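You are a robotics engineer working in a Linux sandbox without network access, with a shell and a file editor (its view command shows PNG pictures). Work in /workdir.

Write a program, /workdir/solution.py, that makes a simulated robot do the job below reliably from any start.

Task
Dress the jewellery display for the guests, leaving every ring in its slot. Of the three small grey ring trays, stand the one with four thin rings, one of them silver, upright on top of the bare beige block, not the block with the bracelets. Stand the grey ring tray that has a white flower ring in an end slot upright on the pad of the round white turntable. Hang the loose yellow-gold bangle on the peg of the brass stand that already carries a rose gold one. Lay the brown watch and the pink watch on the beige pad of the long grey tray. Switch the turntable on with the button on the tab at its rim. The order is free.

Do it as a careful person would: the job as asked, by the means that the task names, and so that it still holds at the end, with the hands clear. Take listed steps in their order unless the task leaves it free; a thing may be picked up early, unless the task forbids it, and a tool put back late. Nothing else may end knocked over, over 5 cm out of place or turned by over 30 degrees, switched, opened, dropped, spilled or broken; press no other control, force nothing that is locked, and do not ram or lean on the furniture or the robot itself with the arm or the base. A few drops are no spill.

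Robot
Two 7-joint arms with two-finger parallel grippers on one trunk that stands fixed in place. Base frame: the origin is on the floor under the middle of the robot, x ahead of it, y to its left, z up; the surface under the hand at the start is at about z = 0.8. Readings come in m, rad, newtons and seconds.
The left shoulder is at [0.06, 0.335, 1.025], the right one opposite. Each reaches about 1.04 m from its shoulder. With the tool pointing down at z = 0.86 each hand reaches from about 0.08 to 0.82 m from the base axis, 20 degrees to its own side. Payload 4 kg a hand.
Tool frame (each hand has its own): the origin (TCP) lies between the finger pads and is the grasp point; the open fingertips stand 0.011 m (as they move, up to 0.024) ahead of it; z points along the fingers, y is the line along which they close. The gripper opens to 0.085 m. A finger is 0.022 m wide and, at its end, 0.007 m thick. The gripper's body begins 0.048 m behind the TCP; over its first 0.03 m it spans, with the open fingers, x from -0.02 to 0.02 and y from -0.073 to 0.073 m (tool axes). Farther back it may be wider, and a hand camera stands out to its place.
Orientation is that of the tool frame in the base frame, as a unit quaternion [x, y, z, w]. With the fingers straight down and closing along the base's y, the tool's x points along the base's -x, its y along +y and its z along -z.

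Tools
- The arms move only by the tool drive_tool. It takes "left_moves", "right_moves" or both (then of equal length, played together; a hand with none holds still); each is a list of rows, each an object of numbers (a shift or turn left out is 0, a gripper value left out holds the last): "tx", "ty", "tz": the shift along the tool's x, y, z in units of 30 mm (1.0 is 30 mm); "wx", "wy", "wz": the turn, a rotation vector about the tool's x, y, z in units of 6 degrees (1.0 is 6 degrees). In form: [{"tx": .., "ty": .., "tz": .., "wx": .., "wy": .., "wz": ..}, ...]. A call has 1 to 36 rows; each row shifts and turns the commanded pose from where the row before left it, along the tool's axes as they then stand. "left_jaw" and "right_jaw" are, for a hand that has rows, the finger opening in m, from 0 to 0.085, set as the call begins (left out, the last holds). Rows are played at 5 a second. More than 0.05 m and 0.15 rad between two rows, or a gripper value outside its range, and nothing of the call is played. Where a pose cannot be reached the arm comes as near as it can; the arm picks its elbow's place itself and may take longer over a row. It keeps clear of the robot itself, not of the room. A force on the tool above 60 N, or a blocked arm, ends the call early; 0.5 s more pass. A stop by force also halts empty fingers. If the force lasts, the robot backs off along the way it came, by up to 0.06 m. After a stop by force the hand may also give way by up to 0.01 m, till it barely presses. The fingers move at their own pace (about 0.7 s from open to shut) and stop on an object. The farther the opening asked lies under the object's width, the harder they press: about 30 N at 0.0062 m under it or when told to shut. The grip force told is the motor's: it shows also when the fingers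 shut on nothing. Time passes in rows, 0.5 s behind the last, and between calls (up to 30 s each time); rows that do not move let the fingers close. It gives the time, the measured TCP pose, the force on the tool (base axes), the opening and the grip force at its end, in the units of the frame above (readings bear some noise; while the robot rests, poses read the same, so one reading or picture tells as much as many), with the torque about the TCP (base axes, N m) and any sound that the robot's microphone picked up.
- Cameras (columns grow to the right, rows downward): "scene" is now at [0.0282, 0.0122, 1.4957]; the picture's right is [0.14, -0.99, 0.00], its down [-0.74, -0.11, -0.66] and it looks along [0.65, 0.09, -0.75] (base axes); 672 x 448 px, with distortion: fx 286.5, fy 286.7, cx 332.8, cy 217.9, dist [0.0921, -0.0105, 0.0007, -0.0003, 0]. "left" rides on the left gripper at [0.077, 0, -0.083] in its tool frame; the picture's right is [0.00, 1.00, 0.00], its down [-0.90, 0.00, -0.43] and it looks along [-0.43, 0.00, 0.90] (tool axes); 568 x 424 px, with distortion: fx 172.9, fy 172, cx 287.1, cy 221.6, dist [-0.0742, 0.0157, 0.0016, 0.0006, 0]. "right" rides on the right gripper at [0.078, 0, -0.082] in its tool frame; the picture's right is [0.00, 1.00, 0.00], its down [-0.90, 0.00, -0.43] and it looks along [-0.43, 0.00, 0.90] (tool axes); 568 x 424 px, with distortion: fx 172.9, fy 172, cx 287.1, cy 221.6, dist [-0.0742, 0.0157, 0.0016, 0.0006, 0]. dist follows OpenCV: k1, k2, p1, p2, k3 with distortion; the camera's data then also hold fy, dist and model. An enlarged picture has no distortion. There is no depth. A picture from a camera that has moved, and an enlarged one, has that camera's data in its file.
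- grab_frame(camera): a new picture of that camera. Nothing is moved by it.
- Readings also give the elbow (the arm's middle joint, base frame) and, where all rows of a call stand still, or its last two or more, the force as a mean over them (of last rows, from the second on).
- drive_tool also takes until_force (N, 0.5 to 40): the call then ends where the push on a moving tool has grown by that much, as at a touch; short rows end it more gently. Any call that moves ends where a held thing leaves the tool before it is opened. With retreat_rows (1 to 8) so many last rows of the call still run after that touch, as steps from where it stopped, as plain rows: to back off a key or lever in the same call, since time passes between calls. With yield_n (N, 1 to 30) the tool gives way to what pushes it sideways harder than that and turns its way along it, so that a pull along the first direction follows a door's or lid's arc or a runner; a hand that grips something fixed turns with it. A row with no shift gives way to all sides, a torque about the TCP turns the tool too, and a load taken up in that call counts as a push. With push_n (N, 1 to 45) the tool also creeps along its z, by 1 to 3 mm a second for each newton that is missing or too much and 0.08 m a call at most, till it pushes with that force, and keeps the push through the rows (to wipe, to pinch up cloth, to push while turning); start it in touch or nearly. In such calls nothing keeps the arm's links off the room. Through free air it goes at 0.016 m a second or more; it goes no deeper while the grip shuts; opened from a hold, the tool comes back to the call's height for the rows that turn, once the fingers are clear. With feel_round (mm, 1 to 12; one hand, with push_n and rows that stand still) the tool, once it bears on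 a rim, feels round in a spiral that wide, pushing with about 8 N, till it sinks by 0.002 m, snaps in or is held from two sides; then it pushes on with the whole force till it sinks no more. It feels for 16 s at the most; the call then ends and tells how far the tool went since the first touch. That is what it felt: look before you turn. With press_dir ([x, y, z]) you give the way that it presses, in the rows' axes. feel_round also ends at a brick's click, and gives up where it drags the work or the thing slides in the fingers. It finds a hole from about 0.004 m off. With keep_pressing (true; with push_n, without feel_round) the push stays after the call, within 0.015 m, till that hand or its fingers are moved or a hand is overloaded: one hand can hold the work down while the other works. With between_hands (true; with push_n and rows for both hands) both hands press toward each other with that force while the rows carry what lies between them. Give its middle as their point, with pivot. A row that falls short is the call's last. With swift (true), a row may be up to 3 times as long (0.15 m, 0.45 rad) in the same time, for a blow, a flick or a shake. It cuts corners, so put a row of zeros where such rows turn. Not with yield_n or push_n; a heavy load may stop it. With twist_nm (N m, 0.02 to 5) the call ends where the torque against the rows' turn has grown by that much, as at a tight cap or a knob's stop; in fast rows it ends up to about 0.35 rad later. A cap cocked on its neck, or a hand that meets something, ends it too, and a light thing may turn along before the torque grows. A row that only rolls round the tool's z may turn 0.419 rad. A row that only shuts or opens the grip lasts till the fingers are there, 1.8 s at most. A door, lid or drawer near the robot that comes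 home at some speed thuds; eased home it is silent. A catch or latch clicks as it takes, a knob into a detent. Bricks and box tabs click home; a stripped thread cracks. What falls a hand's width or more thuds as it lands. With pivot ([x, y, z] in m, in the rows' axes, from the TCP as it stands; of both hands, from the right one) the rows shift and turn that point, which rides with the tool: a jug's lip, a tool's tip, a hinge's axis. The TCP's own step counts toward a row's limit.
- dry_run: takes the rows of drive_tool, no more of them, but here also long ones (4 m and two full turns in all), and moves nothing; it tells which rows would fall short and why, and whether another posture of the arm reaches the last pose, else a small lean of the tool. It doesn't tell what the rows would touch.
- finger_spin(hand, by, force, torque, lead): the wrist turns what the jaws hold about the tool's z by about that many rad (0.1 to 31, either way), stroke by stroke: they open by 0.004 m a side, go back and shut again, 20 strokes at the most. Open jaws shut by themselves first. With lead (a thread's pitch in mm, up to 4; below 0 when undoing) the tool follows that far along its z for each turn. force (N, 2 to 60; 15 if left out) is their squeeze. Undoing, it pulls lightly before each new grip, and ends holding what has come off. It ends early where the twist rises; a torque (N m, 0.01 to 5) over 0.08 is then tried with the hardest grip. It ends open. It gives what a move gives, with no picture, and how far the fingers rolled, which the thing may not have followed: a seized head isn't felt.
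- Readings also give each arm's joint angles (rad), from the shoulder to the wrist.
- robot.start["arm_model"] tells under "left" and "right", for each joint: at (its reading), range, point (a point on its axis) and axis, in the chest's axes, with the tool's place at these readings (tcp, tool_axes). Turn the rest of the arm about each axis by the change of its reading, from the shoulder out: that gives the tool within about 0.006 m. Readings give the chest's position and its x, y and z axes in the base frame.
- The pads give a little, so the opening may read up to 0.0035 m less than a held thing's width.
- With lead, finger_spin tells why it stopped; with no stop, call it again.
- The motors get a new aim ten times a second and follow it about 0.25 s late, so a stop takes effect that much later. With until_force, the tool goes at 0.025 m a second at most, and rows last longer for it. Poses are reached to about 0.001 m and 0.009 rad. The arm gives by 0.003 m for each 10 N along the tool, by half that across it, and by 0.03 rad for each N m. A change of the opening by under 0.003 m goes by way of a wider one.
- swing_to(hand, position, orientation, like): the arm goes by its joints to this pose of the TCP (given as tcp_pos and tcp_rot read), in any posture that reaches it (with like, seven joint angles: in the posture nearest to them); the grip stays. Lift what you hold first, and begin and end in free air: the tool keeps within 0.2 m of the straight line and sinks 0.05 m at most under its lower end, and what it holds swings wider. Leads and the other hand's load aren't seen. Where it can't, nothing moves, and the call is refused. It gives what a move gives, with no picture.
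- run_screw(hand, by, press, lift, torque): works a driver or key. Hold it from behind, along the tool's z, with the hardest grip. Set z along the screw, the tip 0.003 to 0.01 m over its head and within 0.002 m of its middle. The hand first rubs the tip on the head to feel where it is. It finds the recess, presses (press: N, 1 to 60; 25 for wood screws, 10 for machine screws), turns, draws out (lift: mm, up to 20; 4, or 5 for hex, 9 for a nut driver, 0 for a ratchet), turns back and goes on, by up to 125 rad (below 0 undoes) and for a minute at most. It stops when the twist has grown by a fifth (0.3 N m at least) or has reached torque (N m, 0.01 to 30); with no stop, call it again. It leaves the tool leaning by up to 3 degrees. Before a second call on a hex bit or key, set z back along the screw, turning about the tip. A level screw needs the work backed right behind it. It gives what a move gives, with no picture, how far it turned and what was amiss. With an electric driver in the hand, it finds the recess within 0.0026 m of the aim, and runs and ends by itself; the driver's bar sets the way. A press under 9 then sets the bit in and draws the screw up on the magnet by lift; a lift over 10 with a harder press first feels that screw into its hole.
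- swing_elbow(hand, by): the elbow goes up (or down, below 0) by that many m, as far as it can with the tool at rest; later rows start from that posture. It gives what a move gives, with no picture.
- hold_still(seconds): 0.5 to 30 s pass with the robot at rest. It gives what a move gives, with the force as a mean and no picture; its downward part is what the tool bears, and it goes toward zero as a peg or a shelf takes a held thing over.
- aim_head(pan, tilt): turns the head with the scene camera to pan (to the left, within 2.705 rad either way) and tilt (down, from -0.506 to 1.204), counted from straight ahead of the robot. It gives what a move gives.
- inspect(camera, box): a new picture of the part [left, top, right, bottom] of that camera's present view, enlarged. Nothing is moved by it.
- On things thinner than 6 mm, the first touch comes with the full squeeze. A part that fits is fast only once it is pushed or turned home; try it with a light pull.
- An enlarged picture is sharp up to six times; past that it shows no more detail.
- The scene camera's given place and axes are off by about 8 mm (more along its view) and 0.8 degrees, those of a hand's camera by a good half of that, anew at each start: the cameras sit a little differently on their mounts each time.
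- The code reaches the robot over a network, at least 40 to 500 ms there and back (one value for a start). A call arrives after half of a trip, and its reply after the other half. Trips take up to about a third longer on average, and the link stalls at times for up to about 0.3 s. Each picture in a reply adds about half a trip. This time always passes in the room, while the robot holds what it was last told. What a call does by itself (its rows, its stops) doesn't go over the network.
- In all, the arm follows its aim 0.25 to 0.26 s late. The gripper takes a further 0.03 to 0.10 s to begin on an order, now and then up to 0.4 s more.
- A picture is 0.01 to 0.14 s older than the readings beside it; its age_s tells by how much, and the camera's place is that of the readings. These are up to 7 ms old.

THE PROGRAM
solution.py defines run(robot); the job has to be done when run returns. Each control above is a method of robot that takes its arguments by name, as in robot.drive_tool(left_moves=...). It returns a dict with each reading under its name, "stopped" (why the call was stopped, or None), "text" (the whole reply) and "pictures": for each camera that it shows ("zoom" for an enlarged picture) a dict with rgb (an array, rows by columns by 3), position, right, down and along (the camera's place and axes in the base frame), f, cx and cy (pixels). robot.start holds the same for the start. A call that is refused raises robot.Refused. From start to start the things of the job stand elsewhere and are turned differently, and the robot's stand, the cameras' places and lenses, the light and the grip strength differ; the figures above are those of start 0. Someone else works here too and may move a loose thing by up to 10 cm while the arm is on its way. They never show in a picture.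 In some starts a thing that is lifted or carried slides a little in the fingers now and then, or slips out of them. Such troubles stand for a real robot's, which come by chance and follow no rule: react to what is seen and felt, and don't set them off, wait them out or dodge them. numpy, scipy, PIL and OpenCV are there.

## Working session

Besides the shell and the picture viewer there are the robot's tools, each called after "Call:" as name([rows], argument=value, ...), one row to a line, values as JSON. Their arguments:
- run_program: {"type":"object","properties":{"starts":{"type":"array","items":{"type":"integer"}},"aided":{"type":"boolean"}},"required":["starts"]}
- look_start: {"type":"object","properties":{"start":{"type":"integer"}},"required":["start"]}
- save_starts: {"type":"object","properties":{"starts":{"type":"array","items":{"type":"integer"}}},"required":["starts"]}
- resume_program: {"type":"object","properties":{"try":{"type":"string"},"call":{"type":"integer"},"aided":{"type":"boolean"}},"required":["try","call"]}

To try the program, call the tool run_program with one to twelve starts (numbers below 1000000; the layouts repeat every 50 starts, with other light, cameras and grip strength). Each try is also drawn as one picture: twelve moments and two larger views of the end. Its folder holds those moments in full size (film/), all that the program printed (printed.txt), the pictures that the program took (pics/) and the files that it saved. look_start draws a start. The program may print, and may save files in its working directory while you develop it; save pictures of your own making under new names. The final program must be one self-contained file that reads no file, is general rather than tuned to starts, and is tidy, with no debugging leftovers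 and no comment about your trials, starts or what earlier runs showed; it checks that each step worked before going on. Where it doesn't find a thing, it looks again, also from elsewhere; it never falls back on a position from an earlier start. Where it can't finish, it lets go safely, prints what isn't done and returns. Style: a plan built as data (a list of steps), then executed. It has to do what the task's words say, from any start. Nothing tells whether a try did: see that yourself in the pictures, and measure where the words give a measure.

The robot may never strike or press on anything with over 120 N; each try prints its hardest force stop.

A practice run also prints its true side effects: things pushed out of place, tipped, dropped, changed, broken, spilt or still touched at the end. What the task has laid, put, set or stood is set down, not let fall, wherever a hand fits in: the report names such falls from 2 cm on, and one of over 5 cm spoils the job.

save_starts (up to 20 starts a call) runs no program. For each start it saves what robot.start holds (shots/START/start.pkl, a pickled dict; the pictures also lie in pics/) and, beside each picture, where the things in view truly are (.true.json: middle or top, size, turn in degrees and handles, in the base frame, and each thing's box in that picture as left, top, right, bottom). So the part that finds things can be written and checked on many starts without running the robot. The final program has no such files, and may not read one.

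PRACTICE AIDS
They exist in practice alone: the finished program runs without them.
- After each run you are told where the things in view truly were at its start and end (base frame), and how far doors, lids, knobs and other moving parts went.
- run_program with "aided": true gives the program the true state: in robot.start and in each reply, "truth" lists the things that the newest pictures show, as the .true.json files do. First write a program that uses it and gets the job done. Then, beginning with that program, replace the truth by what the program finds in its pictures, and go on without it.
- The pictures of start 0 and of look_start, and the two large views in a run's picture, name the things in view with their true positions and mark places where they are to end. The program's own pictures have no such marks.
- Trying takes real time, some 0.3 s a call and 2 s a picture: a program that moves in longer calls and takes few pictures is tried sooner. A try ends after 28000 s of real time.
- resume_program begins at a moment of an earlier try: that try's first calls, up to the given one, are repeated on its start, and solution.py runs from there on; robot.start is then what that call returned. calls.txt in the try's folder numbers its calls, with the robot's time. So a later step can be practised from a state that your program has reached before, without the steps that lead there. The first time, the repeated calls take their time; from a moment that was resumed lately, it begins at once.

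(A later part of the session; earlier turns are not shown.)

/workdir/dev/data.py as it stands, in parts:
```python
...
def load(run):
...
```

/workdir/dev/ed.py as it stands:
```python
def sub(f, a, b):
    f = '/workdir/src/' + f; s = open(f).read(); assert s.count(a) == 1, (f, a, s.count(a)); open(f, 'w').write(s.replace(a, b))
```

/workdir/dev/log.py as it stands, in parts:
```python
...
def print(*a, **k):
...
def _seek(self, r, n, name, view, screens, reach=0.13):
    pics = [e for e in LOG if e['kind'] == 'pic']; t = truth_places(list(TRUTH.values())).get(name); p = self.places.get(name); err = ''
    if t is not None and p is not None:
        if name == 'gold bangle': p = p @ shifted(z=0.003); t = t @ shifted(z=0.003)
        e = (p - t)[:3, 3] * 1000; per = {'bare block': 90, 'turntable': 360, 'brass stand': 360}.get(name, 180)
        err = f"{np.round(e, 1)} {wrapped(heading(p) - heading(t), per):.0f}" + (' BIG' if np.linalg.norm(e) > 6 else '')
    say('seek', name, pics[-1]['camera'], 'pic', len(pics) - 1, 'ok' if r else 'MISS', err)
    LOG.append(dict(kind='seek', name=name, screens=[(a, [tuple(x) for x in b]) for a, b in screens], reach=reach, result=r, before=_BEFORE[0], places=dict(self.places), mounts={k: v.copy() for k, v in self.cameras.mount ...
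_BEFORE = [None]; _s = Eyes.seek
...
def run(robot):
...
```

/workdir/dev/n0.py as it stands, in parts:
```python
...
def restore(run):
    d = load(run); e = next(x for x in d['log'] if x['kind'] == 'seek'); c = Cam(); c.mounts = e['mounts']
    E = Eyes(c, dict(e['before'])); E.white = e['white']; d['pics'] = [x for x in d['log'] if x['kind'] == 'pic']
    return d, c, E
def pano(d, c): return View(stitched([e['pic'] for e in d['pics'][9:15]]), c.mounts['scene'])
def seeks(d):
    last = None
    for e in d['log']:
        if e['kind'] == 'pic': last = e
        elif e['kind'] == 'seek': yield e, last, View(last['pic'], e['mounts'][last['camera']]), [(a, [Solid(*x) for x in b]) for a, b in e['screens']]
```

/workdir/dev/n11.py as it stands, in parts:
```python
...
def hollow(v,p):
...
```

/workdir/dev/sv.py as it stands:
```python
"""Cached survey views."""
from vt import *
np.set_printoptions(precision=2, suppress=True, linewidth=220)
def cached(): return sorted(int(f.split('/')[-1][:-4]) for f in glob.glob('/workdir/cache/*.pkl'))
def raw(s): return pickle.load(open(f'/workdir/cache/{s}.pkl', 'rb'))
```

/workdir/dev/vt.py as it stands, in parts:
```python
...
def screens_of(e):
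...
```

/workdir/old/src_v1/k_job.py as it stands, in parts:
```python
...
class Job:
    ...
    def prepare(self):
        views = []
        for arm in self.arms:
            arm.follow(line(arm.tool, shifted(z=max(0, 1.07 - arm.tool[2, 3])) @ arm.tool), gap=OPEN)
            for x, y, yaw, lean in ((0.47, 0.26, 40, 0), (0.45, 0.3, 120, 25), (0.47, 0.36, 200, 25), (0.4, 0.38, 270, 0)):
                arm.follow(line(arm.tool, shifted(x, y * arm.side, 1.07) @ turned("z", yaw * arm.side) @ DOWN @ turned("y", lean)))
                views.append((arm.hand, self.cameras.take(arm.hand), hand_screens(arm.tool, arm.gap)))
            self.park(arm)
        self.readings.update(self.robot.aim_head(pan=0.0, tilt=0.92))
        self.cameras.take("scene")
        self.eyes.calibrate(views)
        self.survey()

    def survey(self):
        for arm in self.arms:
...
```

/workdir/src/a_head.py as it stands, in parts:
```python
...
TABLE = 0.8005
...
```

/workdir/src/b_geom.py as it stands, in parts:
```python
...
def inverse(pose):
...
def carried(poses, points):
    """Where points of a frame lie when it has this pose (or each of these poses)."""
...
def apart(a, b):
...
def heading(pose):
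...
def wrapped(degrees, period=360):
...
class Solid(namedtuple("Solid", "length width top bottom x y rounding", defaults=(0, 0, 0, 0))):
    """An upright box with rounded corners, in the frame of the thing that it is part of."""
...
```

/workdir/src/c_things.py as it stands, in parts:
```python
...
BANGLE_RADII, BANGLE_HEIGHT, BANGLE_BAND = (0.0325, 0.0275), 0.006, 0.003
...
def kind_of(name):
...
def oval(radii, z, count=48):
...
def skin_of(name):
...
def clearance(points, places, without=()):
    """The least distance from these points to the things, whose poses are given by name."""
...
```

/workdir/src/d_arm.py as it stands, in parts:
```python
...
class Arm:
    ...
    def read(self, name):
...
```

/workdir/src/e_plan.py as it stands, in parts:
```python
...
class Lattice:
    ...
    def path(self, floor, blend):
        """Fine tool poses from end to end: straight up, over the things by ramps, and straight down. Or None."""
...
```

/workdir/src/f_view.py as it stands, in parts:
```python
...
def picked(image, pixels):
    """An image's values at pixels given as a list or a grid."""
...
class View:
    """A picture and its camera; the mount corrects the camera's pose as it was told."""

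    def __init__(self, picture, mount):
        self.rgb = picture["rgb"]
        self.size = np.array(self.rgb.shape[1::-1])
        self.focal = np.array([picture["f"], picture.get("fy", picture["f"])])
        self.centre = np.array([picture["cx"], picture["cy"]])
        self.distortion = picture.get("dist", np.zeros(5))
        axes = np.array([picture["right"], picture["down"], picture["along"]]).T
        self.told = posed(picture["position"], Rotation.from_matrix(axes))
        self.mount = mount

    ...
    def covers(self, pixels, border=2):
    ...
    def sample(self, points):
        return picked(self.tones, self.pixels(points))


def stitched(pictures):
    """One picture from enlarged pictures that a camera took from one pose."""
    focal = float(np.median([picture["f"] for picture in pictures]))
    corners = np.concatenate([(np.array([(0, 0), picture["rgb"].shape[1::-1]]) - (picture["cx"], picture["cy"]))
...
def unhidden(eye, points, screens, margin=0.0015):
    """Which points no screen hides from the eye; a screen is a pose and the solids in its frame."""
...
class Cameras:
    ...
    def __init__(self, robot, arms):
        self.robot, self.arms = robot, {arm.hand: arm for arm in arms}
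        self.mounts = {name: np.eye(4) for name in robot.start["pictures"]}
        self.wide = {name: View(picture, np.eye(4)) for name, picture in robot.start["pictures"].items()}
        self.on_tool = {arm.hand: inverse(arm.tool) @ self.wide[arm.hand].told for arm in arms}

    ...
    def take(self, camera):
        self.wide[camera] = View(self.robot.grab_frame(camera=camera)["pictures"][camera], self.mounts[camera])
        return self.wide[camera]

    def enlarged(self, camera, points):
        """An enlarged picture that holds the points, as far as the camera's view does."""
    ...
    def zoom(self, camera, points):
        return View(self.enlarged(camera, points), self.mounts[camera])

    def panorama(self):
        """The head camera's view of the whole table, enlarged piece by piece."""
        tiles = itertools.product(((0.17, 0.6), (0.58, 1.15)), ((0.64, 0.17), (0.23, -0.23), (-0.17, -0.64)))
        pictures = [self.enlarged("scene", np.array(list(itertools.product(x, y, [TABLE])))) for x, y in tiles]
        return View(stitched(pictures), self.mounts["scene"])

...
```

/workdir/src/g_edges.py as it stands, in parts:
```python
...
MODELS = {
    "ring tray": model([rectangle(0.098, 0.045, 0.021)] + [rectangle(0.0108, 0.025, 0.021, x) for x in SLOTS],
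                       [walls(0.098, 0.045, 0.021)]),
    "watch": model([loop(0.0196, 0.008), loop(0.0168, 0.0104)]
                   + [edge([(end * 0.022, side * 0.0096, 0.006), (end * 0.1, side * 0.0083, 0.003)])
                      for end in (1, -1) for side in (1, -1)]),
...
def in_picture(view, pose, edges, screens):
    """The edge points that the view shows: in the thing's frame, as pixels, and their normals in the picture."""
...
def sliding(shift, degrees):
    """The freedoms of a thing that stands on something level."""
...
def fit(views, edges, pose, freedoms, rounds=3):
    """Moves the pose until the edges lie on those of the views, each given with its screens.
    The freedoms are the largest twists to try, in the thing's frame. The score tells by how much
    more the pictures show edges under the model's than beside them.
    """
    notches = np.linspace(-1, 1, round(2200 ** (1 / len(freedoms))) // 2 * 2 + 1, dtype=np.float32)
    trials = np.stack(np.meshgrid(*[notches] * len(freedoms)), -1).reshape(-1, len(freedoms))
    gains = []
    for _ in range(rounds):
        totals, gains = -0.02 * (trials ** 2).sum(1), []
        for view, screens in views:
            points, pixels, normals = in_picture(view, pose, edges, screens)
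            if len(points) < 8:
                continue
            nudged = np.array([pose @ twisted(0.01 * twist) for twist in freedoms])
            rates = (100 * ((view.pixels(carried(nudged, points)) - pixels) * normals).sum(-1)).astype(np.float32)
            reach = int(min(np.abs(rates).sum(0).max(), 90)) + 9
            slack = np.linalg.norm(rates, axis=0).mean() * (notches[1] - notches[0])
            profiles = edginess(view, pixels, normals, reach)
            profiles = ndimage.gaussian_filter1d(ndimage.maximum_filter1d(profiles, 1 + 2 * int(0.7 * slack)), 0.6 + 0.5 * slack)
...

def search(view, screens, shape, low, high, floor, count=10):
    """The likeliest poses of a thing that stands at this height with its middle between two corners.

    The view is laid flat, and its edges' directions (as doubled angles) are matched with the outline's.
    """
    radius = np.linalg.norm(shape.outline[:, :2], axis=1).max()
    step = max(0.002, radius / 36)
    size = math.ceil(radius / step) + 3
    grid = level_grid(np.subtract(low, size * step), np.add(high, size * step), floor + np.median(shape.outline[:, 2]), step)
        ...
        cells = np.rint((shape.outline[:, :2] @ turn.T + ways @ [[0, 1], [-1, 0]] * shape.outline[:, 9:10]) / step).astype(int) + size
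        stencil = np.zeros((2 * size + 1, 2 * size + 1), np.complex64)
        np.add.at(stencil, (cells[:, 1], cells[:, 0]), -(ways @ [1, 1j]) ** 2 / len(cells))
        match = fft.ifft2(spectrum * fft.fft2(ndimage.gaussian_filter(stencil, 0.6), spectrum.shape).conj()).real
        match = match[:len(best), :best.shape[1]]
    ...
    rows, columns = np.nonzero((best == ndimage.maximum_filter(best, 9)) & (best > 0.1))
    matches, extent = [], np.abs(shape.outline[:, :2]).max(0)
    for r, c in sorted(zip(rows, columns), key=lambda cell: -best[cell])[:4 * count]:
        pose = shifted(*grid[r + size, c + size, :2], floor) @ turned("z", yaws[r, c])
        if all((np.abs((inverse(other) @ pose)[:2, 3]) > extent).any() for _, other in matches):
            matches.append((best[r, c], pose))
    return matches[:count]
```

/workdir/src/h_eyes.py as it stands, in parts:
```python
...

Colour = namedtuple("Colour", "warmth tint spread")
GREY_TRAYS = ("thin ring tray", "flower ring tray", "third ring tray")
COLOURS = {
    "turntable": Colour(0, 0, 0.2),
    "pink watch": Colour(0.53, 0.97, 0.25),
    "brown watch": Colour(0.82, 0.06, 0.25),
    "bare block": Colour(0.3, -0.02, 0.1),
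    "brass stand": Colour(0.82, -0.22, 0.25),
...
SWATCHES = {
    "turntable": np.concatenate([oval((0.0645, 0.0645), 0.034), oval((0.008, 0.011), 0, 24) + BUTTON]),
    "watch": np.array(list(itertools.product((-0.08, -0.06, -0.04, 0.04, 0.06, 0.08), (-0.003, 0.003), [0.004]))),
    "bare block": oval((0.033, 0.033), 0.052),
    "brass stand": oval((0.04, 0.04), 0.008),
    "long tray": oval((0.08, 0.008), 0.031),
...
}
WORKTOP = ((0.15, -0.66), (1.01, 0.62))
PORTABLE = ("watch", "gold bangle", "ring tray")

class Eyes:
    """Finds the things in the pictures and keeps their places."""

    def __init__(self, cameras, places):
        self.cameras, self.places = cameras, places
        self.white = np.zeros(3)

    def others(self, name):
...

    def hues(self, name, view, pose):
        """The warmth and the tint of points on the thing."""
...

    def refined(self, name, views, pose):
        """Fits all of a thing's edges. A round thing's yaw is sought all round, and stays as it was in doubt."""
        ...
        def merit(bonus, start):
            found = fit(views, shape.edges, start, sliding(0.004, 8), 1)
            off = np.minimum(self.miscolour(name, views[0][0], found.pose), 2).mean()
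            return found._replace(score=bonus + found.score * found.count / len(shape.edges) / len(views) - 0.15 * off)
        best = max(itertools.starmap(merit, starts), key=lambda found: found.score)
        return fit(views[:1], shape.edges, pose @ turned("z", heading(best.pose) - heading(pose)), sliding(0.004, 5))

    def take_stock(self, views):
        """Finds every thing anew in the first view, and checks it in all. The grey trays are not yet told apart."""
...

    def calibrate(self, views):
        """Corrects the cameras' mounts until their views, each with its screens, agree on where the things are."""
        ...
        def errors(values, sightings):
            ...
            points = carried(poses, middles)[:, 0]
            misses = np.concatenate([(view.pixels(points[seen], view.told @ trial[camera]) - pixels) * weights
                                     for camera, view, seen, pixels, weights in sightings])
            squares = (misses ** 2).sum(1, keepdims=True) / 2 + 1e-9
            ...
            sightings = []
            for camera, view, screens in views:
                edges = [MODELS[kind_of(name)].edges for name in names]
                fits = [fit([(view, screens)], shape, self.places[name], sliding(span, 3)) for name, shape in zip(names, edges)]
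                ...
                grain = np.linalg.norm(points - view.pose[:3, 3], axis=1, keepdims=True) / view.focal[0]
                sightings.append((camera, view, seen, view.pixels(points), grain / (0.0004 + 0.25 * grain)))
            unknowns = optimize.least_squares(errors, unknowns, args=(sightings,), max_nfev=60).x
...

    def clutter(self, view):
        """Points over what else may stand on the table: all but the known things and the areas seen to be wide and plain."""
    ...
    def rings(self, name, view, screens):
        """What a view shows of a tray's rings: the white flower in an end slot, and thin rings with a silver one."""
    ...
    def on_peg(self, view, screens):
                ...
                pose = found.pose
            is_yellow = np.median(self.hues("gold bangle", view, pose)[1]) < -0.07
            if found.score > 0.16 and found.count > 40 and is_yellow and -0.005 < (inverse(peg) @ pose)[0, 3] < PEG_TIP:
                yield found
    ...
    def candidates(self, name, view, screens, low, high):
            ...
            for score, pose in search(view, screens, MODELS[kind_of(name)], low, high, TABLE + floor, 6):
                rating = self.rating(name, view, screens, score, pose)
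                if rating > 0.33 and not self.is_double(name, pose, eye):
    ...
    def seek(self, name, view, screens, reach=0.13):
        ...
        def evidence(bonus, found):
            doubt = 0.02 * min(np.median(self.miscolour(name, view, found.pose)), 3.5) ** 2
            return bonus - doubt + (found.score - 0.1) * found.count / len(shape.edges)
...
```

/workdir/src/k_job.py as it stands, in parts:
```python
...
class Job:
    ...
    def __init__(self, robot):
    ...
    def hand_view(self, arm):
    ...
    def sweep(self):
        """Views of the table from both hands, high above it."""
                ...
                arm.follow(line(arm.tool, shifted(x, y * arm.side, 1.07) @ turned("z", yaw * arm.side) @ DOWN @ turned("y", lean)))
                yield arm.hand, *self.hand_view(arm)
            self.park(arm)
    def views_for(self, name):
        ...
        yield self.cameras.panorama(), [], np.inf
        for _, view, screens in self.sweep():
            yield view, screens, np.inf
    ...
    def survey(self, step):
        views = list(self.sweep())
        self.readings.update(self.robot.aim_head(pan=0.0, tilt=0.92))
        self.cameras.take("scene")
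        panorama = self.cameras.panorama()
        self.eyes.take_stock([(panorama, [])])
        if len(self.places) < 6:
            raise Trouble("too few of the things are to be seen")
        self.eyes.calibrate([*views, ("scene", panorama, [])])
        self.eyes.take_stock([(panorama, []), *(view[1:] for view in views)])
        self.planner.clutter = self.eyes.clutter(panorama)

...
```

```bash
cd /workdir/dev; export OMP_NUM_THREADS=1 OPENBLAS_NUM_THREADS=1; cat > e1.py <<'EOF'
from ed import sub
sub('f_view.py', '''    def __init__(self, picture, mount):
        self.rgb = picture["rgb"]''', '''    def __init__(self, picture, camera, mount):
        self.rgb, self.camera = picture["rgb"], camera''')
sub('f_view.py', '''        return picked(self.tones, self.pixels(points))
''', '''        return picked(self.tones, self.pixels(points))

    def glare(self, points):
        """Which of the red, green and blue are washed out at these points."""
        return picked(self.rgb, self.pixels(points)) > 248
''')
sub('f_view.py', 'View(picture, np.eye(4))', 'View(picture, name, np.eye(4))')
sub('f_view.py', '["pictures"][camera], self.mounts[camera])', '["pictures"][camera], camera, self.mounts[camera])')
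sub('f_view.py', 'View(self.enlarged(camera, points), self.mounts[camera])', 'View(self.enlarged(camera, points), camera, self.mounts[camera])')
sub('f_view.py', 'View(stitched(pictures), self.mounts["scene"])', 'View(stitched(pictures), "scene", self.mounts["scene"])')

sub('h_eyes.py', '"turntable": Colour(0, 0, 0.2),', '"turntable": Colour(0.08, 0.02, 0.2),')
sub('h_eyes.py', '''        self.white = np.zeros(3)
''', '''        self.casts = dict.fromkeys(cameras.mounts, USUAL_CAST)
''')
sub('h_eyes.py', '''WORKTOP = ''', '''USUAL_CAST = np.array([0.17, 0.08])
WORKTOP = ''')
s = open('/workdir/src/h_eyes.py').read()
a, b = s.index('    def hues('), s.index('    def refined(')
s = s[:a] + '''    def discolouring(self, name, view, screens, pose):
        """For the points of the thing that the view shows: by how much they are warmer and more tinted than its colour.

        What is washed out may in truth be brighter, and is given the benefit of that doubt.
        """
        points = carried(pose, SWATCHES[kind_of(name)])
        warmth, tint = COLOURS[name][:2] + self.casts[view.camera]
        errors, glare = view.sample(points)[:, 1:] - ((tint + warmth) / 2, (tint - warmth) / 2), view.glare(points)
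        errors = errors.clip(np.where(glare[:, [0, 2]], 0, -np.inf), np.where(glare[:, [1]], 0, np.inf))
        return errors[view.covers(view.pixels(points)) & unhidden(view.pose[:3, 3], points, screens)] @ [[1, 1], [-1, 1]]

    def miscolours(self, name, views, pose):
        """For each view that shows the thing: how far its points are from its colour, in spreads."""
        errors = (self.discolouring(name, *view, pose) for view in views)
        return [np.hypot(*(each / (2.2, 1)).T) / COLOURS[name].spread for each in errors if len(each) > 3] or [np.ones(1)]

    def miscolour(self, name, views, pose):
        return np.mean([np.median(each) for each in self.miscolours(name, views, pose)])

    def rating(self, name, views, score, pose):
        """How likely a match in the first view is this thing. It cannot lie within another, and the bangle is hollow."""
        (view, screens), outline = views[0], MODELS[kind_of(name)].outline
        share = len(in_picture(view, pose, outline, screens)[0]) / len(outline)
        core = carried(pose, skin_of(name) * (0.9, 0.8, 0.6) + (0, 0, 0.003))
        if share < 0.25 or clearance(core, self.places, [name]) < -0.002:
            return 0.0
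        doubt = 0.04 * self.miscolour(name, views, pose) ** 2 + 3 * max(0.0, np.hypot(*pose[:2, 3]) - 0.98)
        if name == "gold bangle":
            within, around = (view.sample(carried(pose, oval(np.add(BANGLE_RADII, step), 0))) for step in (-0.0155, 0.0135))
            doubt += 1.5 * max(0.0, np.median(np.linalg.norm(within - around, axis=1)) - 0.18)
        return score / max(share, 0.45) ** 0.7 - doubt

''' + s[b:]
open('/workdir/src/h_eyes.py', 'w').write(s)
sub('h_eyes.py', 'off = np.minimum(self.miscolour(name, views[0][0], found.pose), 2).mean()', 'off = np.minimum(self.miscolours(name, views, found.pose)[0], 2).mean()')
sub('h_eyes.py', '''            is_yellow = np.median(self.hues("gold bangle", view, pose)[1]) < -0.07
''', '''            tints = self.discolouring("gold bangle", view, screens, pose)[:, 1]
            is_yellow = (tints < 0.06).sum() > len(tints) / 2
''')
sub('h_eyes.py', 'rating = self.rating(name, view, screens, score, pose)', 'rating = self.rating(name, [(view, screens)], score, pose)')
sub('h_eyes.py', 'min(np.median(self.miscolour(name, view, found.pose)), 3.5)', 'min(self.miscolour(name, [(view, screens)], found.pose), 3.5)')
sub('h_eyes.py', '''            for camera, view, screens in views:
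''', '''            for view, screens in views:
''')
sub('h_eyes.py', 'sightings.append((camera, view, seen,', 'sightings.append((view, seen,')
sub('h_eyes.py', '''view.told @ trial[camera]) - pixels) * weights
                                     for camera, view, seen, pixels, weights in sightings])''', '''view.told @ trial[view.camera]) - pixels) * weights
                                     for view, seen, pixels, weights in sightings])''')
sub('h_eyes.py', '''    def clutter(self, view):''', '''    def balance(self, views):
        """Takes each camera's colour cast from how the things look in its views."""
        for camera, cast in self.casts.items():
            looks = [self.discolouring(name, view, screens + self.others(name), place)
                     for view, screens in views if view.camera == camera for name, place in self.places.items()]
            self.casts[camera] = cast + np.median([(0, 0), *(np.median(look, 0) for look in looks if len(look) > 7)], 0)

    def clutter(self, view):''')
s = open('/workdir/src/h_eyes.py').read()
a, b = s.index('    def take_stock('), s.index('    def calibrate(')
s = s[:a] + '''    def sightings(self, names, views):
        """Poses at which things of one kind may stand, the likeliest first, each with its ratings as each of the things."""
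        shape, found = MODELS[kind_of(names[0])], []
        for i, view in enumerate(views):
            for score, pose in search(*view, shape, *WORKTOP, TABLE):
                ratings = np.array([self.rating(name, views[i:] + views[:i], score, pose) for name in names]).clip(0)
                if ratings.max() > 0.2:
                    check = fit(views, shape.edges, pose, sliding(0.005, 4), 2)
                    found.append((check.pose, ratings + check.score))
        found.sort(key=lambda entry: -entry[1].max())
        return [entry for i, entry in enumerate(found) if not any(overlap(shape, entry[0], other) for other, _ in found[:i])]

    def take_stock(self, views):
        """Finds every thing anew. The grey trays are not yet told apart."""
        self.places.clear()
        for _, names in itertools.groupby(COLOURS, kind_of):
            names = list(names)
            found = self.sightings(names, views)
            ratings = np.reshape([each for _, each in found], (-1, len(names)))
            gains = (ratings + [0.2 * (name in GREY_TRAYS) for name in names]) * (ratings > 0.5)
            for row, column in zip(*optimize.linear_sum_assignment(-gains)):
                if gains[row, column]:
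                    self.places[names[column]] = self.refined(names[column], views, found[row][0]).pose

''' + s[b:]
open('/workdir/src/h_eyes.py', 'w').write(s)
sub('h_eyes.py', 'return fit(views[:1], shape.edges, pose @', 'return fit(views, shape.edges, pose @')
sub('g_edges.py', '''def search(view''', '''def overlap(shape, pose, other):
    """Whether a thing's middle in one pose lies within its bounds in the other."""
    return (np.abs((inverse(other) @ pose)[:2, 3]) <= np.abs(shape.outline[:, :2]).max(0)).all()


def search(view''')
sub('g_edges.py', "    matches, extent = [], np.abs(shape.outline[:, :2]).max(0)\n", "    matches = []\n")
sub('g_edges.py', "if all((np.abs((inverse(other) @ pose)[:2, 3]) > extent).any() for _, other in matches):", "if not any(overlap(shape, pose, other) for _, other in matches):")
sub('k_job.py', "yield arm.hand, *self.hand_view(arm)", "yield self.hand_view(arm)")
sub('k_job.py', "for _, view, screens in self.sweep():", "for view, screens in self.sweep():")
sub('k_job.py', '''        views = list(self.sweep())
''', '''        hand_views = list(self.sweep())
''')
sub('k_job.py', '''        self.eyes.take_stock([(panorama, [])])
''', '''        views = [(panorama, []), *hand_views]
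        self.eyes.take_stock(views[:1])
''')
sub('k_job.py', '''        self.eyes.calibrate([*views, ("scene", panorama, [])])
        self.eyes.take_stock([(panorama, []), *(view[1:] for view in views)])
''', '''        self.eyes.calibrate(views)
        self.eyes.balance(views)
        self.eyes.take_stock(views)
''')
EOF
python3 e1.py
cat >> sv.py <<'EOF'
class Cam: pass
def gained(pic, g):
    if g == 1: return pic
    return dict(pic, rgb=np.clip(pic['rgb'] * np.float32(g), 0, 255).astype(np.uint8))
def setup(s, gains={}, fresh=True):
    d = raw(s); c = Cam(); c.mounts = {k: np.eye(4) if fresh else v for k, v in d['mounts'].items()}
    views = [(View(gained(d['pano'], gains.get('scene', 1)), 'scene', c.mounts['scene']), [])] + [(View(gained(p, gains.get(k, 1)), k, c.mounts[k]), [(a, [Solid(*x) for x in b]) for a, b in sc]) for k, p, sc in d['views']]
    return d, Eyes(c, {}), views
def errors(E, P):
    grey = [P[k] for k in GREY_TRAYS if k in P]; out = {}
    for n, p in E.places.items():
        if n in P and n not in ('green ring tray', 'pink ring tray'):
            t = min(grey, key=lambda g: apart(p, g)) if n in GREY_TRAYS else P[n]
            per = {'bare block': 90, 'turntable': 360, 'brass stand': 360, 'bracelet block': 90, 'plinth': 90}.get(n, 180)
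            out[n] = (round(1000 * apart(p, t), 1), round(wrapped(heading(p) - heading(t), per)))
    return out
EOF
cat > n34.py <<'EOF'
"""n34.py gains starts...: the whole survey again."""
from sv import *
import time
gains = eval(sys.argv[1]); starts = cached()[int(sys.argv[2][1:])::2] if sys.argv[2][0] == 'h' else list(map(int, sys.argv[2:]))
for s in starts:
    t0 = time.time(); d, E, views = setup(s)
    if gains:
        level = {k: np.percentile(np.concatenate([picked(v.rgb, v.pixels(carried(d['truth']['bare block'], SWATCHES['bare block'])))[:, 1] for v, _ in views[:1]]), 50) for k in ['scene']}
        d, E, views = setup(s, {k: max(1, g / level['scene']) if k == 'scene' else g for k, g in gains.items()})
    E.take_stock(views[:1]); first = [k[:8] for k in COLOURS if k not in E.places]
    E.calibrate(views); E.balance(views); t1 = time.time(); E.take_stock(views); err = errors(E, d['truth'])
    print(s, 'first missing', first, '| missing', [k for k in COLOURS if k not in E.places], {n: e for n, e in err.items() if e[0] > 3.5 or abs(e[1]) > (12 if n == 'gold bangle' else 4)}, 'mean %.1f' % np.mean([min(e[0], 5) for e in err.values()]), 't %.0f %.0f' % (t1 - t0, time.time() - t1), flush=True)
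    if not gains: pickle.dump((E.places, E.casts, E.cameras.mounts), open(f'/workdir/cache/{s}.res', 'wb'))
EOF
(python3 n34.py {} 64 20 & python3 n34.py {} 59 56; wait)
```

```text
59 first missing [] | missing [] {} mean 1.1 t 35 193
64 first missing [] | missing [] {'gold bangle': (6.9, -6)} mean 1.3 t 37 201
56 first missing ['bracelet'] | missing [] {'gold bangle': (8.3, 15)} mean 1.7 t 31 211
20 first missing ['bracelet'] | missing [] {'gold bangle': (9.4, 4)} mean 1.1 t 35 200
```

```bash
cd /workdir/dev; export OMP_NUM_THREADS=1 OPENBLAS_NUM_THREADS=1; cat > e2.py <<'EOF'
from ed import sub
s = open('/workdir/src/h_eyes.py').read()
a, b = s.index('    def sightings('), s.index('    def calibrate(')
s = s[:a] + '''    def sightings(self, names, views):
        """Where the first view may show things of one kind, with how well all views agree that it is each of them."""
        shape = MODELS[kind_of(names[0])]
        for score, pose in search(*views[0], shape, *WORKTOP, TABLE):
            if max(self.rating(name, views[:1], score, pose) for name in names) > 0.15:
                ratings = np.array([self.rating(name, views, score, pose) for name in names]).clip(0)
                yield Sighting(ratings + fit(views, shape.edges, pose, sliding(0.005, 4), 2).score, views, pose)

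    def take_stock(self, views):
        """Finds every thing anew, in one view after another until it is sure. The grey trays are not yet told apart."""
        self.places.clear()
        for kind, names in itertools.groupby(COLOURS, kind_of):
            names, found = list(names), []
            for first in range(len(views)):
                found = sorted([*found, *self.sightings(names, views[first:] + views[:first])], key=lambda one: -one.ratings.max())
                found = [one for i, one in enumerate(found) if not any(overlap(MODELS[kind], one.pose, b.pose) for b in found[:i])]
                ratings = np.reshape([one.ratings for one in found], (-1, len(names)))
                gains = (ratings + [0.2 * (name in GREY_TRAYS) for name in names]) * (ratings > 0.5)
                rows, columns = optimize.linear_sum_assignment(-gains)
                if (ratings[rows, columns] > SURE).sum() == len(names):
                    break
            for row, column in zip(rows, columns):
                if gains[row, column]:
                    self.places[names[column]] = self.refined(names[column], found[row].views, found[row].pose).pose

''' + s[b:]
open('/workdir/src/h_eyes.py', 'w').write(s)
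sub('h_eyes.py', 'return fit(views, shape.edges, pose @', 'return fit(views[:1], shape.edges, pose @')
sub('h_eyes.py', 'WORKTOP = ', 'SURE = 0.7\nWORKTOP = ')
sub('h_eyes.py', 'Colour = namedtuple("Colour", "warmth tint spread")\n', 'Colour = namedtuple("Colour", "warmth tint spread")\nSighting = namedtuple("Sighting", "ratings views pose")\n')
EOF
python3 e2.py
cat > n35.py <<'EOF'
"""n35.py part: ratings of true and false sightings in each view."""
from sv import *
out = []
for s in cached()[int(sys.argv[1])::2]:
    d, E, views = setup(s, fresh=False); P = d['truth']
    E.take_stock(views[:1]); E.balance(views); pl = dict(E.places); E.places.clear()
    for kind, names in itertools.groupby(COLOURS, kind_of):
        names = list(names)
        for first in (0, 2, 3, 6):
            for one in E.sightings(names, views[first:] + views[:first]):
                cands = {**{k: v for k, v in pl.items() if k in ('green ring tray', 'pink ring tray', 'plinth')}, **{k: v for k, v in P.items() if k not in ('green ring tray', 'pink ring tray')}}
                hit = [n for n in names if n in cands and apart(cands[n], one.pose) < 0.02]
                out.append((s, kind, first, hit, one.ratings, one.pose))
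        for n in names:
            if n in pl: E.places[n] = pl[n]
    pickle.dump(out, open(f'/workdir/cache/sight{sys.argv[1]}.dat', 'wb'))
EOF
(timeout 3000 python3 n35.py 0 & timeout 3000 python3 n35.py 1; wait)
```

```text
Still running in the background as job /tmp/bash_jobs.1000/edfb1b4bf7bf (pid 10554).
```

```bash
cd /workdir/dev; export OMP_NUM_THREADS=1 OPENBLAS_NUM_THREADS=1; cat > n36.py <<'EOF'
from sv import *
out = sum((pickle.load(open(f'/workdir/cache/sight{i}.dat', 'rb')) for i in (0, 1)), [])
print(len({o[0] for o in out}))
for kind, names in itertools.groupby(COLOURS, kind_of):
    names = list(names)
    for lab, test in (('pano', lambda f: f == 0), ('hand', lambda f: f > 0)):
        T = sorted((round(o[4][names.index(o[3][0])], 2), o[0]) for o in out if o[1] == kind and test(o[2]) and o[3])
        F = sorted(((round(o[4].max(), 2), o[0], tuple(np.round(o[5][:2, 3], 2).tolist())) for o in out if o[1] == kind and test(o[2]) and not o[3]), reverse=True)
        print(kind, lab, len(T), 'true low', [(float(a), b) for a, b in T[:5]], 'med', T[len(T) // 2][0], '| false', len(F), [(float(a), *b) for a, *b in F[:3]])
m = sorted((round(float(o[4][2] - max(o[4][:2])), 2) * (1 if o[3][0] in GREY_TRAYS else -1), o[0], o[3][0][:5]) for o in out if o[1] == 'ring tray' and o[2] == 0 and o[3]); print(m[:12])
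EOF
python3 n36.py
```

```text
36
turntable pano 36 true low [(0.91, 59), (0.94, 19), (0.94, 22), (0.95, 1), (0.95, 13)] med 1.02 | false 206 [(0.43, 2, (0.83, 0.49)), (0.41, 22, (0.84, 0.48)), (0.4, 55, (0.79, 0.53))]
turntable hand 78 true low [(0.57, 57), (0.61, 54), (0.63, 13), (0.69, 20), (0.71, 22)] med 0.94 | false 828 [(0.54, 55, (0.78, 0.55)), (0.51, 55, (0.79, 0.54)), (0.51, 16, (0.84, 0.53))]
watch pano 72 true low [(1.02, 3), (1.02, 11), (1.02, 21), (1.03, 1), (1.03, 9)] med 1.18 | false 261 [(0.61, 59, (0.49, 0.33)), (0.61, 12, (0.94, -0.31)), (0.6, 13, (0.32, 0.2))]
watch hand 156 true low [(0.89, 27), (0.9, 24), (0.91, 24), (0.94, 8), (0.94, 21)] med 1.21 | false 846 [(0.67, 54, (0.47, -0.29)), (0.66, 27, (0.94, -0.31)), (0.65, 12, (0.94, -0.31))]
bare block pano 36 true low [(1.08, 4), (1.11, 55), (1.13, 5), (1.13, 13), (1.15, 56)] med 1.23 | false 294 [(0.61, 4, (0.69, 0.57)), (0.6, 23, (0.69, 0.57)), (0.6, 1, (0.69, 0.57))]
bare block hand 73 true low [(1.03, 13), (1.08, 4), (1.08, 8), (1.11, 8), (1.13, 9)] med 1.23 | false 786 [(0.79, 13, (0.71, 0.11)), (0.72, 23, (0.61, 0.16)), (0.66, 29, (0.61, 0.16))]
brass stand pano 36 true low [(0.69, 52), (0.76, 3), (0.76, 24), (0.78, 19), (0.8, 29)] med 0.88 | false 249 [(0.59, 29, (0.8, 0.45)), (0.57, 13, (0.64, 0.58)), (0.56, 8, (0.81, 0.46))]
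brass stand hand 41 true low [(0.55, 23), (0.56, 21), (0.57, 17), (0.59, 13), (0.61, 22)] med 0.8 | false 708 [(0.66, 29, (0.8, 0.45)), (0.66, 29, (0.8, 0.45)), (0.65, 13, (0.65, 0.58))]
long tray pano 36 true low [(0.87, 9), (0.89, 1), (0.89, 11), (0.89, 59), (0.9, 13)] med 0.95 | false 238 [(0.44, 2, (0.88, 0.3)), (0.42, 51, (0.52, -0.24)), (0.42, 2, (0.74, -0.59))]
long tray hand 72 true low [(0.85, 9), (0.85, 11), (0.85, 17), (0.86, 13), (0.87, 1)] med 0.92 | false 715 [(0.6, 21, (0.54, -0.11)), (0.59, 51, (0.54, -0.16)), (0.59, 29, (0.54, -0.16))]
gold bangle pano 36 true low [(0.76, 13), (0.77, 16), (0.79, 3), (0.79, 19), (0.8, 20)] med 0.85 | false 57 [(0.49, 55, (0.68, -0.1)), (0.48, 56, (0.68, -0.1)), (0.48, 15, (0.44, -0.57))]
gold bangle hand 23 true low [(0.47, 13), (0.54, 51), (0.56, 2), (0.56, 25), (0.61, 1)] med 0.69 | false 453 [(0.52, 29, (0.93, 0.46)), (0.51, 23, (0.93, 0.46)), (0.48, 13, (0.72, -0.34))]
ring tray pano 180 true low [(0.65, 56), (0.67, 19), (0.71, 51), (0.72, 14), (0.72, 17)] med 0.85 | false 146 [(0.5, 18, (0.88, 0.02)), (0.48, 17, (0.88, -0.03)), (0.47, 55, (0.88, 0.07))]
ring tray hand 475 true low [(0.61, 15), (0.62, 54), (0.62, 54), (0.63, 1), (0.63, 2)] med 0.83 | false 263 [(0.73, 18, (0.88, 0.01)), (0.71, 21, (0.88, 0.01)), (0.7, 24, (0.93, 0.01))]
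bracelet block pano 36 true low [(0.63, 4), (0.63, 15), (0.63, 54), (0.64, 0), (0.65, 22)] med 0.73 | false 72 [(0.56, 25, (0.68, -0.45)), (0.53, 16, (0.72, -0.45)), (0.5, 24, (0.72, -0.5))]
bracelet block hand 67 true low [(0.52, 0), (0.53, 0), (0.53, 3), (0.53, 54), (0.54, 4)] med 0.62 | false 159 [(0.5, 25, (0.68, -0.46)), (0.46, 56, (0.68, -0.46)), (0.45, 55, (0.53, -0.07))]
plinth pano 36 true low [(0.87, 14), (0.9, 17), (0.93, 58), (0.94, 13), (0.96, 5)] med 1.02 | false 187 [(0.68, 16, (0.75, -0.48)), (0.67, 56, (0.7, -0.48)), (0.66, 55, (0.7, -0.48))]
plinth hand 79 true low [(0.75, 1), (0.77, 17), (0.8, 2), (0.81, 51), (0.83, 22)] med 1.05 | false 453 [(0.84, 57, (0.7, -0.18)), (0.82, 23, (0.65, -0.18)), (0.81, 20, (0.7, -0.18))]
[(0.04, 17, 'pink '), (0.06, 10, 'flowe'), (0.09, 6, 'green'), (0.09, 22, 'green'), (0.1, 1, 'third'), (0.1, 18, 'green'), (0.1, 52, 'green'), (0.1, 52, 'pink '), (0.1, 59, 'green'), (0.11, 5, 'pink '), (0.11, 24, 'green'), (0.12, 0, 'green')]
```

```bash
cd /workdir/dev; pkill -f n35.py; export OMP_NUM_THREADS=1 OPENBLAS_NUM_THREADS=1; cat > e3.py <<'EOF'
from ed import sub
s = open('/workdir/src/h_eyes.py').read()
a, b = s.index('    def sightings('), s.index('    def calibrate(')
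s = s[:a] + '''    def sightings(self, names, views):
        """Where the first view may show things of one kind, with how well all views agree that it is each of them."""
        shape = MODELS[kind_of(names[0])]
        for score, pose in search(*views[0], shape, *WORKTOP, TABLE):
            if max(self.rating(name, views[:1], score, pose) for name in names) > 0.2:
                ratings = np.array([self.rating(name, views, score, pose) for name in names]).clip(0)
                yield Sighting(ratings + fit(views, shape.edges, pose, sliding(0.005, 4), 2).score, views, pose)

    def take_stock(self, views):
        """Finds every thing anew in the first view or, in doubt, in all. The grey trays are not yet told apart."""
        self.places.clear()
        for _, names in itertools.groupby(COLOURS, kind_of):
            names = list(names)
            found = allotted(names, self.sightings(names, views))
            if sum(one.ratings[names.index(name)] > 0.62 for name, one in found.items()) < len(names):
                found = allotted(names, (one for i in range(len(views)) for one in self.sightings(names, views[i:] + views[:i])))
            for name, one in found.items():
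                self.places[name] = self.refined(name, one.views, one.pose).pose

''' + s[b:]
s = s.replace('''

class Eyes:''', '''

def allotted(names, sightings):
    """The sighting for each of the things, of one kind, that was seen well enough. No two of them overlap."""
    kept = []
    for one in sorted(sightings, key=lambda one: -one.ratings.max()):
        if not any(overlap(MODELS[kind_of(names[0])], one.pose, other.pose) for other in kept):
            kept.append(one)
    ratings = np.reshape([one.ratings for one in kept], (-1, len(names)))
    gains = (ratings + [0.2 * (name in GREY_TRAYS) for name in names]) * (ratings > 0.5)
    return {names[column]: kept[row] for row, column in zip(*optimize.linear_sum_assignment(-gains)) if gains[row, column]}


class Eyes:''').replace('SURE = 0.7\n', '')
open('/workdir/src/h_eyes.py', 'w').write(s)
EOF
python3 e3.py; (python3 n34.py {} 64 20 12 16 > /tmp/a0.txt & python3 n34.py "{'scene':300}" 56 13 17 > /tmp/a1.txt; wait); cat /tmp/a0.txt /tmp/a1.txt
```

```text
64 first missing [] | missing [] {} mean 1.3 t 39 50
20 first missing ['bracelet'] | missing [] {} mean 0.9 t 34 30
12 first missing [] | missing [] {} mean 1.3 t 27 27
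16 first missing [] | missing [] {} mean 1.1 t 36 28
56 first missing ['turntabl', 'green ri'] | missing [] {} mean 1.1 t 41 102
13 first missing [] | missing [] {} mean 1.2 t 32 67
17 first missing [] | missing [] {} mean 1.4 t 29 41
```

```bash
cd /workdir/dev; export OMP_NUM_THREADS=1 OPENBLAS_NUM_THREADS=1; python3 - <<'EOF'
s = open('n0.py').read()
s = s.replace("E.white = e['white']; ", "E.casts = e.get('casts') or casts_of(run, E); ")
s = s.replace("d['pics'][9:15]]), c.mounts", "d['pics'][9:15]]), 'scene', c.mounts").replace("View(last['pic'], e", "View(last['pic'], last['camera'], e")
s = s.replace("class Cam: pass\n", """class Cam: pass
def casts_of(run, E):
    f = f"/workdir/cache/{run.split('start')[1]}.res"
    return pickle.load(open(f, 'rb'))[1] if os.path.exists(f) else E.casts
""")
open('n0.py', 'w').write(s)
s = open('log.py').read()
s = s.replace("white=self.white", "casts=dict(self.casts)")
open('log.py', 'w').write(s)
EOF
cat > n37.py <<'EOF'
"""Caches the ring looks."""
from n0 import *
from sv import cached, raw
out = []
for s in cached():
    r = raw(s)['run']; d, c, E = restore(r); L = d['log']; P = raw(s)['truth']; looks = []
    end = next(i for i, e in enumerate(L) if e['kind'] == 'seek' and 'ring tray' not in e['name'])
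    first = next(i for i, e in enumerate(L) if e['kind'] == 'seek')
    for i in range(first, end):
        e = L[i]
        if e['kind'] == 'pic' and L[i + 1]['kind'] == 'pic' and 'dist' not in e['pic']:
            v = View(e['pic'], e['camera'], c.mounts[e['camera']])
            off = {n: np.linalg.norm(v.pixels(P[n][None, :3, 3] + (0, 0, 0.015))[0] - v.size / 2) / v.size[0] for n in GREY_TRAYS}
            n = min(off, key=off.get)
            if off[n] < 0.2: looks.append((n, e['camera'], e['pic'], c.mounts[e['camera']], [(a, [tuple(x) for x in b]) for a, b in screens_of(e)], P[n]))
    out.append((s, looks)); print(s, len(looks), end='; ', flush=True)
pickle.dump(out, open('/workdir/cache/rings.dat', 'wb'))
EOF
(python3 n34.py {} h0 > /tmp/a0.txt &) ; python3 n37.py
cat > n38.py <<'EOF'
from sv import *
D = pickle.load(open('/workdir/cache/rings.dat', 'rb')); rows = []
for s, looks in D:
    for n, cam, pic, mount, sc, T in looks:
        c = Cam(); c.mounts = {}; E = Eyes(c, {n: T}); sc = [(a, [Solid(*x) for x in b]) for a, b in sc]
        pts = carried(T, SWATCHES['ring tray']); v = View(pic, cam, mount); base = np.median(picked(v.rgb, v.pixels(pts)).max(1))
        for level in (0, 235, 250, 265, 285):
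            if level and level < base: continue
            v = View(gained(pic, level / base if level else 1), cam, mount)
            rows.append((s, n, cam == 'scene', level, base, v.glare(pts).mean(), *np.ravel(E.rings(n, v, sc))[:2]))
pickle.dump(rows, open('/workdir/cache/ringrows.dat', 'wb'))
for scene in (True, False):
    for level in (0, 235, 250, 265, 285):
        print('scene' if scene else 'hand', level, end=': ')
        for n in GREY_TRAYS:
            a = np.array([r[5:] for r in rows if r[1] == n and r[2] == scene and r[3] == level and (level or r[5] < 0.1)])
            print(n[:5], 'gl %.2f' % a[:, 0].mean(), 'F', np.percentile(a[:, 1], [0, 50, 100]), 'T', np.percentile(a[:, 2], [0, 50, 100]), end=' | ')
        print()
print([(r[0], r[1][:4], r[2], *np.round(r[5:], 2).tolist()) for r in rows if r[3] == 0 and r[5] >= 0.1])
EOF
python3 n38.py
```

```text
0 6; 1 6; 2 6; 3 6; 4 0; 5 6; 6 6; 7 6; 8 6; 9 11; 10 6; 11 6; 12 6; 13 6; 14 6; 15 6; 16 6; 17 6; 18 6; 19 6; 20 6; 21 6; 22 6; 23 6; 24 6; 25 6; 27 6; 29 6; 51 6; 52 6; 54 6; 55 6; 56 6; 57 6; 58 6; 59 6; 60 6; 61 6; 63 6; Traceback (most recent call last):
  File "/workdir/dev/n37.py", line 13, in <module>
    off = {n: np.linalg.norm(v.pixels(P[n][None, :3, 3] + (0, 0, 0.015))[0] - v.size / 2) / v.size[0] for n in GREY_TRAYS}
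                                      ~^^^
KeyError: 'third ring tray'
Traceback (most recent call last):
  File "/workdir/dev/n38.py", line 2, in <module>
    D = pickle.load(open('/workdir/cache/rings.dat', 'rb')); rows = []
                    ~~~~^^^^^^^^^^^^^^^^^^^^^^^^^^^^^^^^^^
FileNotFoundError: [Errno 2] No such file or directory: '/workdir/cache/rings.dat'
```

```bash
cd /workdir/dev; export OMP_NUM_THREADS=1 OPENBLAS_NUM_THREADS=1; sed -i 's/for n in GREY_TRAYS}/for n in GREY_TRAYS if n in P}/; s/ print(s, len(looks), end=.; ., flush=True)//' n37.py; python3 n37.py; python3 n38.py
```

```text
scene 0: thin  gl 0.00 F [-0.07  0.05  0.28] T [-0.44  0.34  1.57] | flowe gl 0.00 F [0.49 1.35 1.96] T [-1.01 -0.47  0.22] | third gl 0.00 F [-0.04  0.05  0.13] T [-1.16 -0.65 -0.38] | 
scene 235: thin  gl 0.00 F [-0.07  0.05  0.29] T [-0.41  0.4   1.77] | flowe gl 0.00 F [0.53 1.41 2.08] T [-1.03 -0.47  0.69] | third gl 0.00 F [-0.03  0.04  0.13] T [-1.2  -0.58 -0.13] | 
scene 250: thin  gl 0.21 F [-0.08  0.05  0.3 ] T [-0.39  0.31  1.51] | flowe gl 0.22 F [0.67 1.59 2.38] T [-1.   -0.45  0.73] | third gl 0.23 F [-0.04  0.04  0.15] T [-1.15 -0.55 -0.01] | 
scene 265: thin  gl 0.36 F [-0.13  0.06  0.46] T [-1.79 -0.13  0.85] | flowe gl 0.36 F [-0.01  1.28  2.35] T [-2.22 -0.84  0.36] | third gl 0.35 F [-0.1   0.07  0.18] T [-1.81 -0.93 -0.39] | 
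scene 285: thin  gl 0.57 F [-0.15  0.04  0.61] T [-2.42 -1.26 -0.46] | flowe gl 0.58 F [-0.    0.72  1.99] T [-2.59 -1.93 -0.79] | third gl 0.60 F [-0.08  0.06  0.18] T [-2.72 -2.11 -1.52] | 
hand 0: thin  gl 0.00 F [-0.02  0.19  0.51] T [-0.19  0.54  1.35] | flowe gl 0.00 F [0.38 1.44 2.12] T [-0.64 -0.37  0.39] | third gl 0.00 F [-0.03  0.16  0.35] T [-1.06 -0.69 -0.21] | 
hand 235: thin  gl 0.01 F [-0.    0.2   0.51] T [-0.25  0.62  1.44] | flowe gl 0.01 F [0.41 1.75 2.56] T [-0.62 -0.29  0.37] | third gl 0.00 F [-0.03  0.15  0.36] T [-1.11 -0.67 -0.09] | 
hand 250: thin  gl 0.19 F [-0.02  0.22  0.67] T [-0.14  0.58  1.31] | flowe gl 0.19 F [0.49 1.98 2.68] T [-0.72 -0.23  0.43] | third gl 0.20 F [-0.03  0.17  0.53] T [-1.07 -0.56  0.13] | 
hand 265: thin  gl 0.32 F [-0.04  0.34  0.88] T [-0.69  0.17  1.45] | flowe gl 0.31 F [0.29 1.74 2.42] T [-1.68 -0.44  0.72] | third gl 0.34 F [-0.05  0.25  0.69] T [-1.59 -0.89 -0.04] | 
hand 285: thin  gl 0.49 F [-0.05  0.34  0.95] T [-2.21 -1.19 -0.06] | flowe gl 0.48 F [0.   1.11 1.92] T [-2.6  -1.69 -0.33] | third gl 0.51 F [-0.06  0.21  0.57] T [-2.84 -2.15 -0.88] | 
[(12, 'thin', True, 0.31, -0.02, 0.08), (12, 'thir', True, 0.33, 0.06, -1.14), (12, 'flow', True, 0.33, 1.66, 0.29), (16, 'flow', True, 0.31, 1.32, -0.61), (16, 'thir', True, 0.19, 0.03, -0.58), (16, 'thin', True, 0.33, 0.01, 0.63), (16, 'flow', False, 0.17, 1.18, -0.36), (16, 'thin', False, 0.14, 0.13, 0.85), (27, 'thin', True, 0.33, -0.0, 0.27), (27, 'flow', True, 0.17, 1.21, -0.46), (59, 'thin', True, 0.44, 0.12, -0.79), (59, 'flow', True, 0.86, -0.01, -1.44), (59, 'thir', True, 0.89, 0.14, -1.47), (64, 'thin', True, 0.69, -0.04, -1.53), (64, 'flow', True, 1.0, 0.02, -2.37)]
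```

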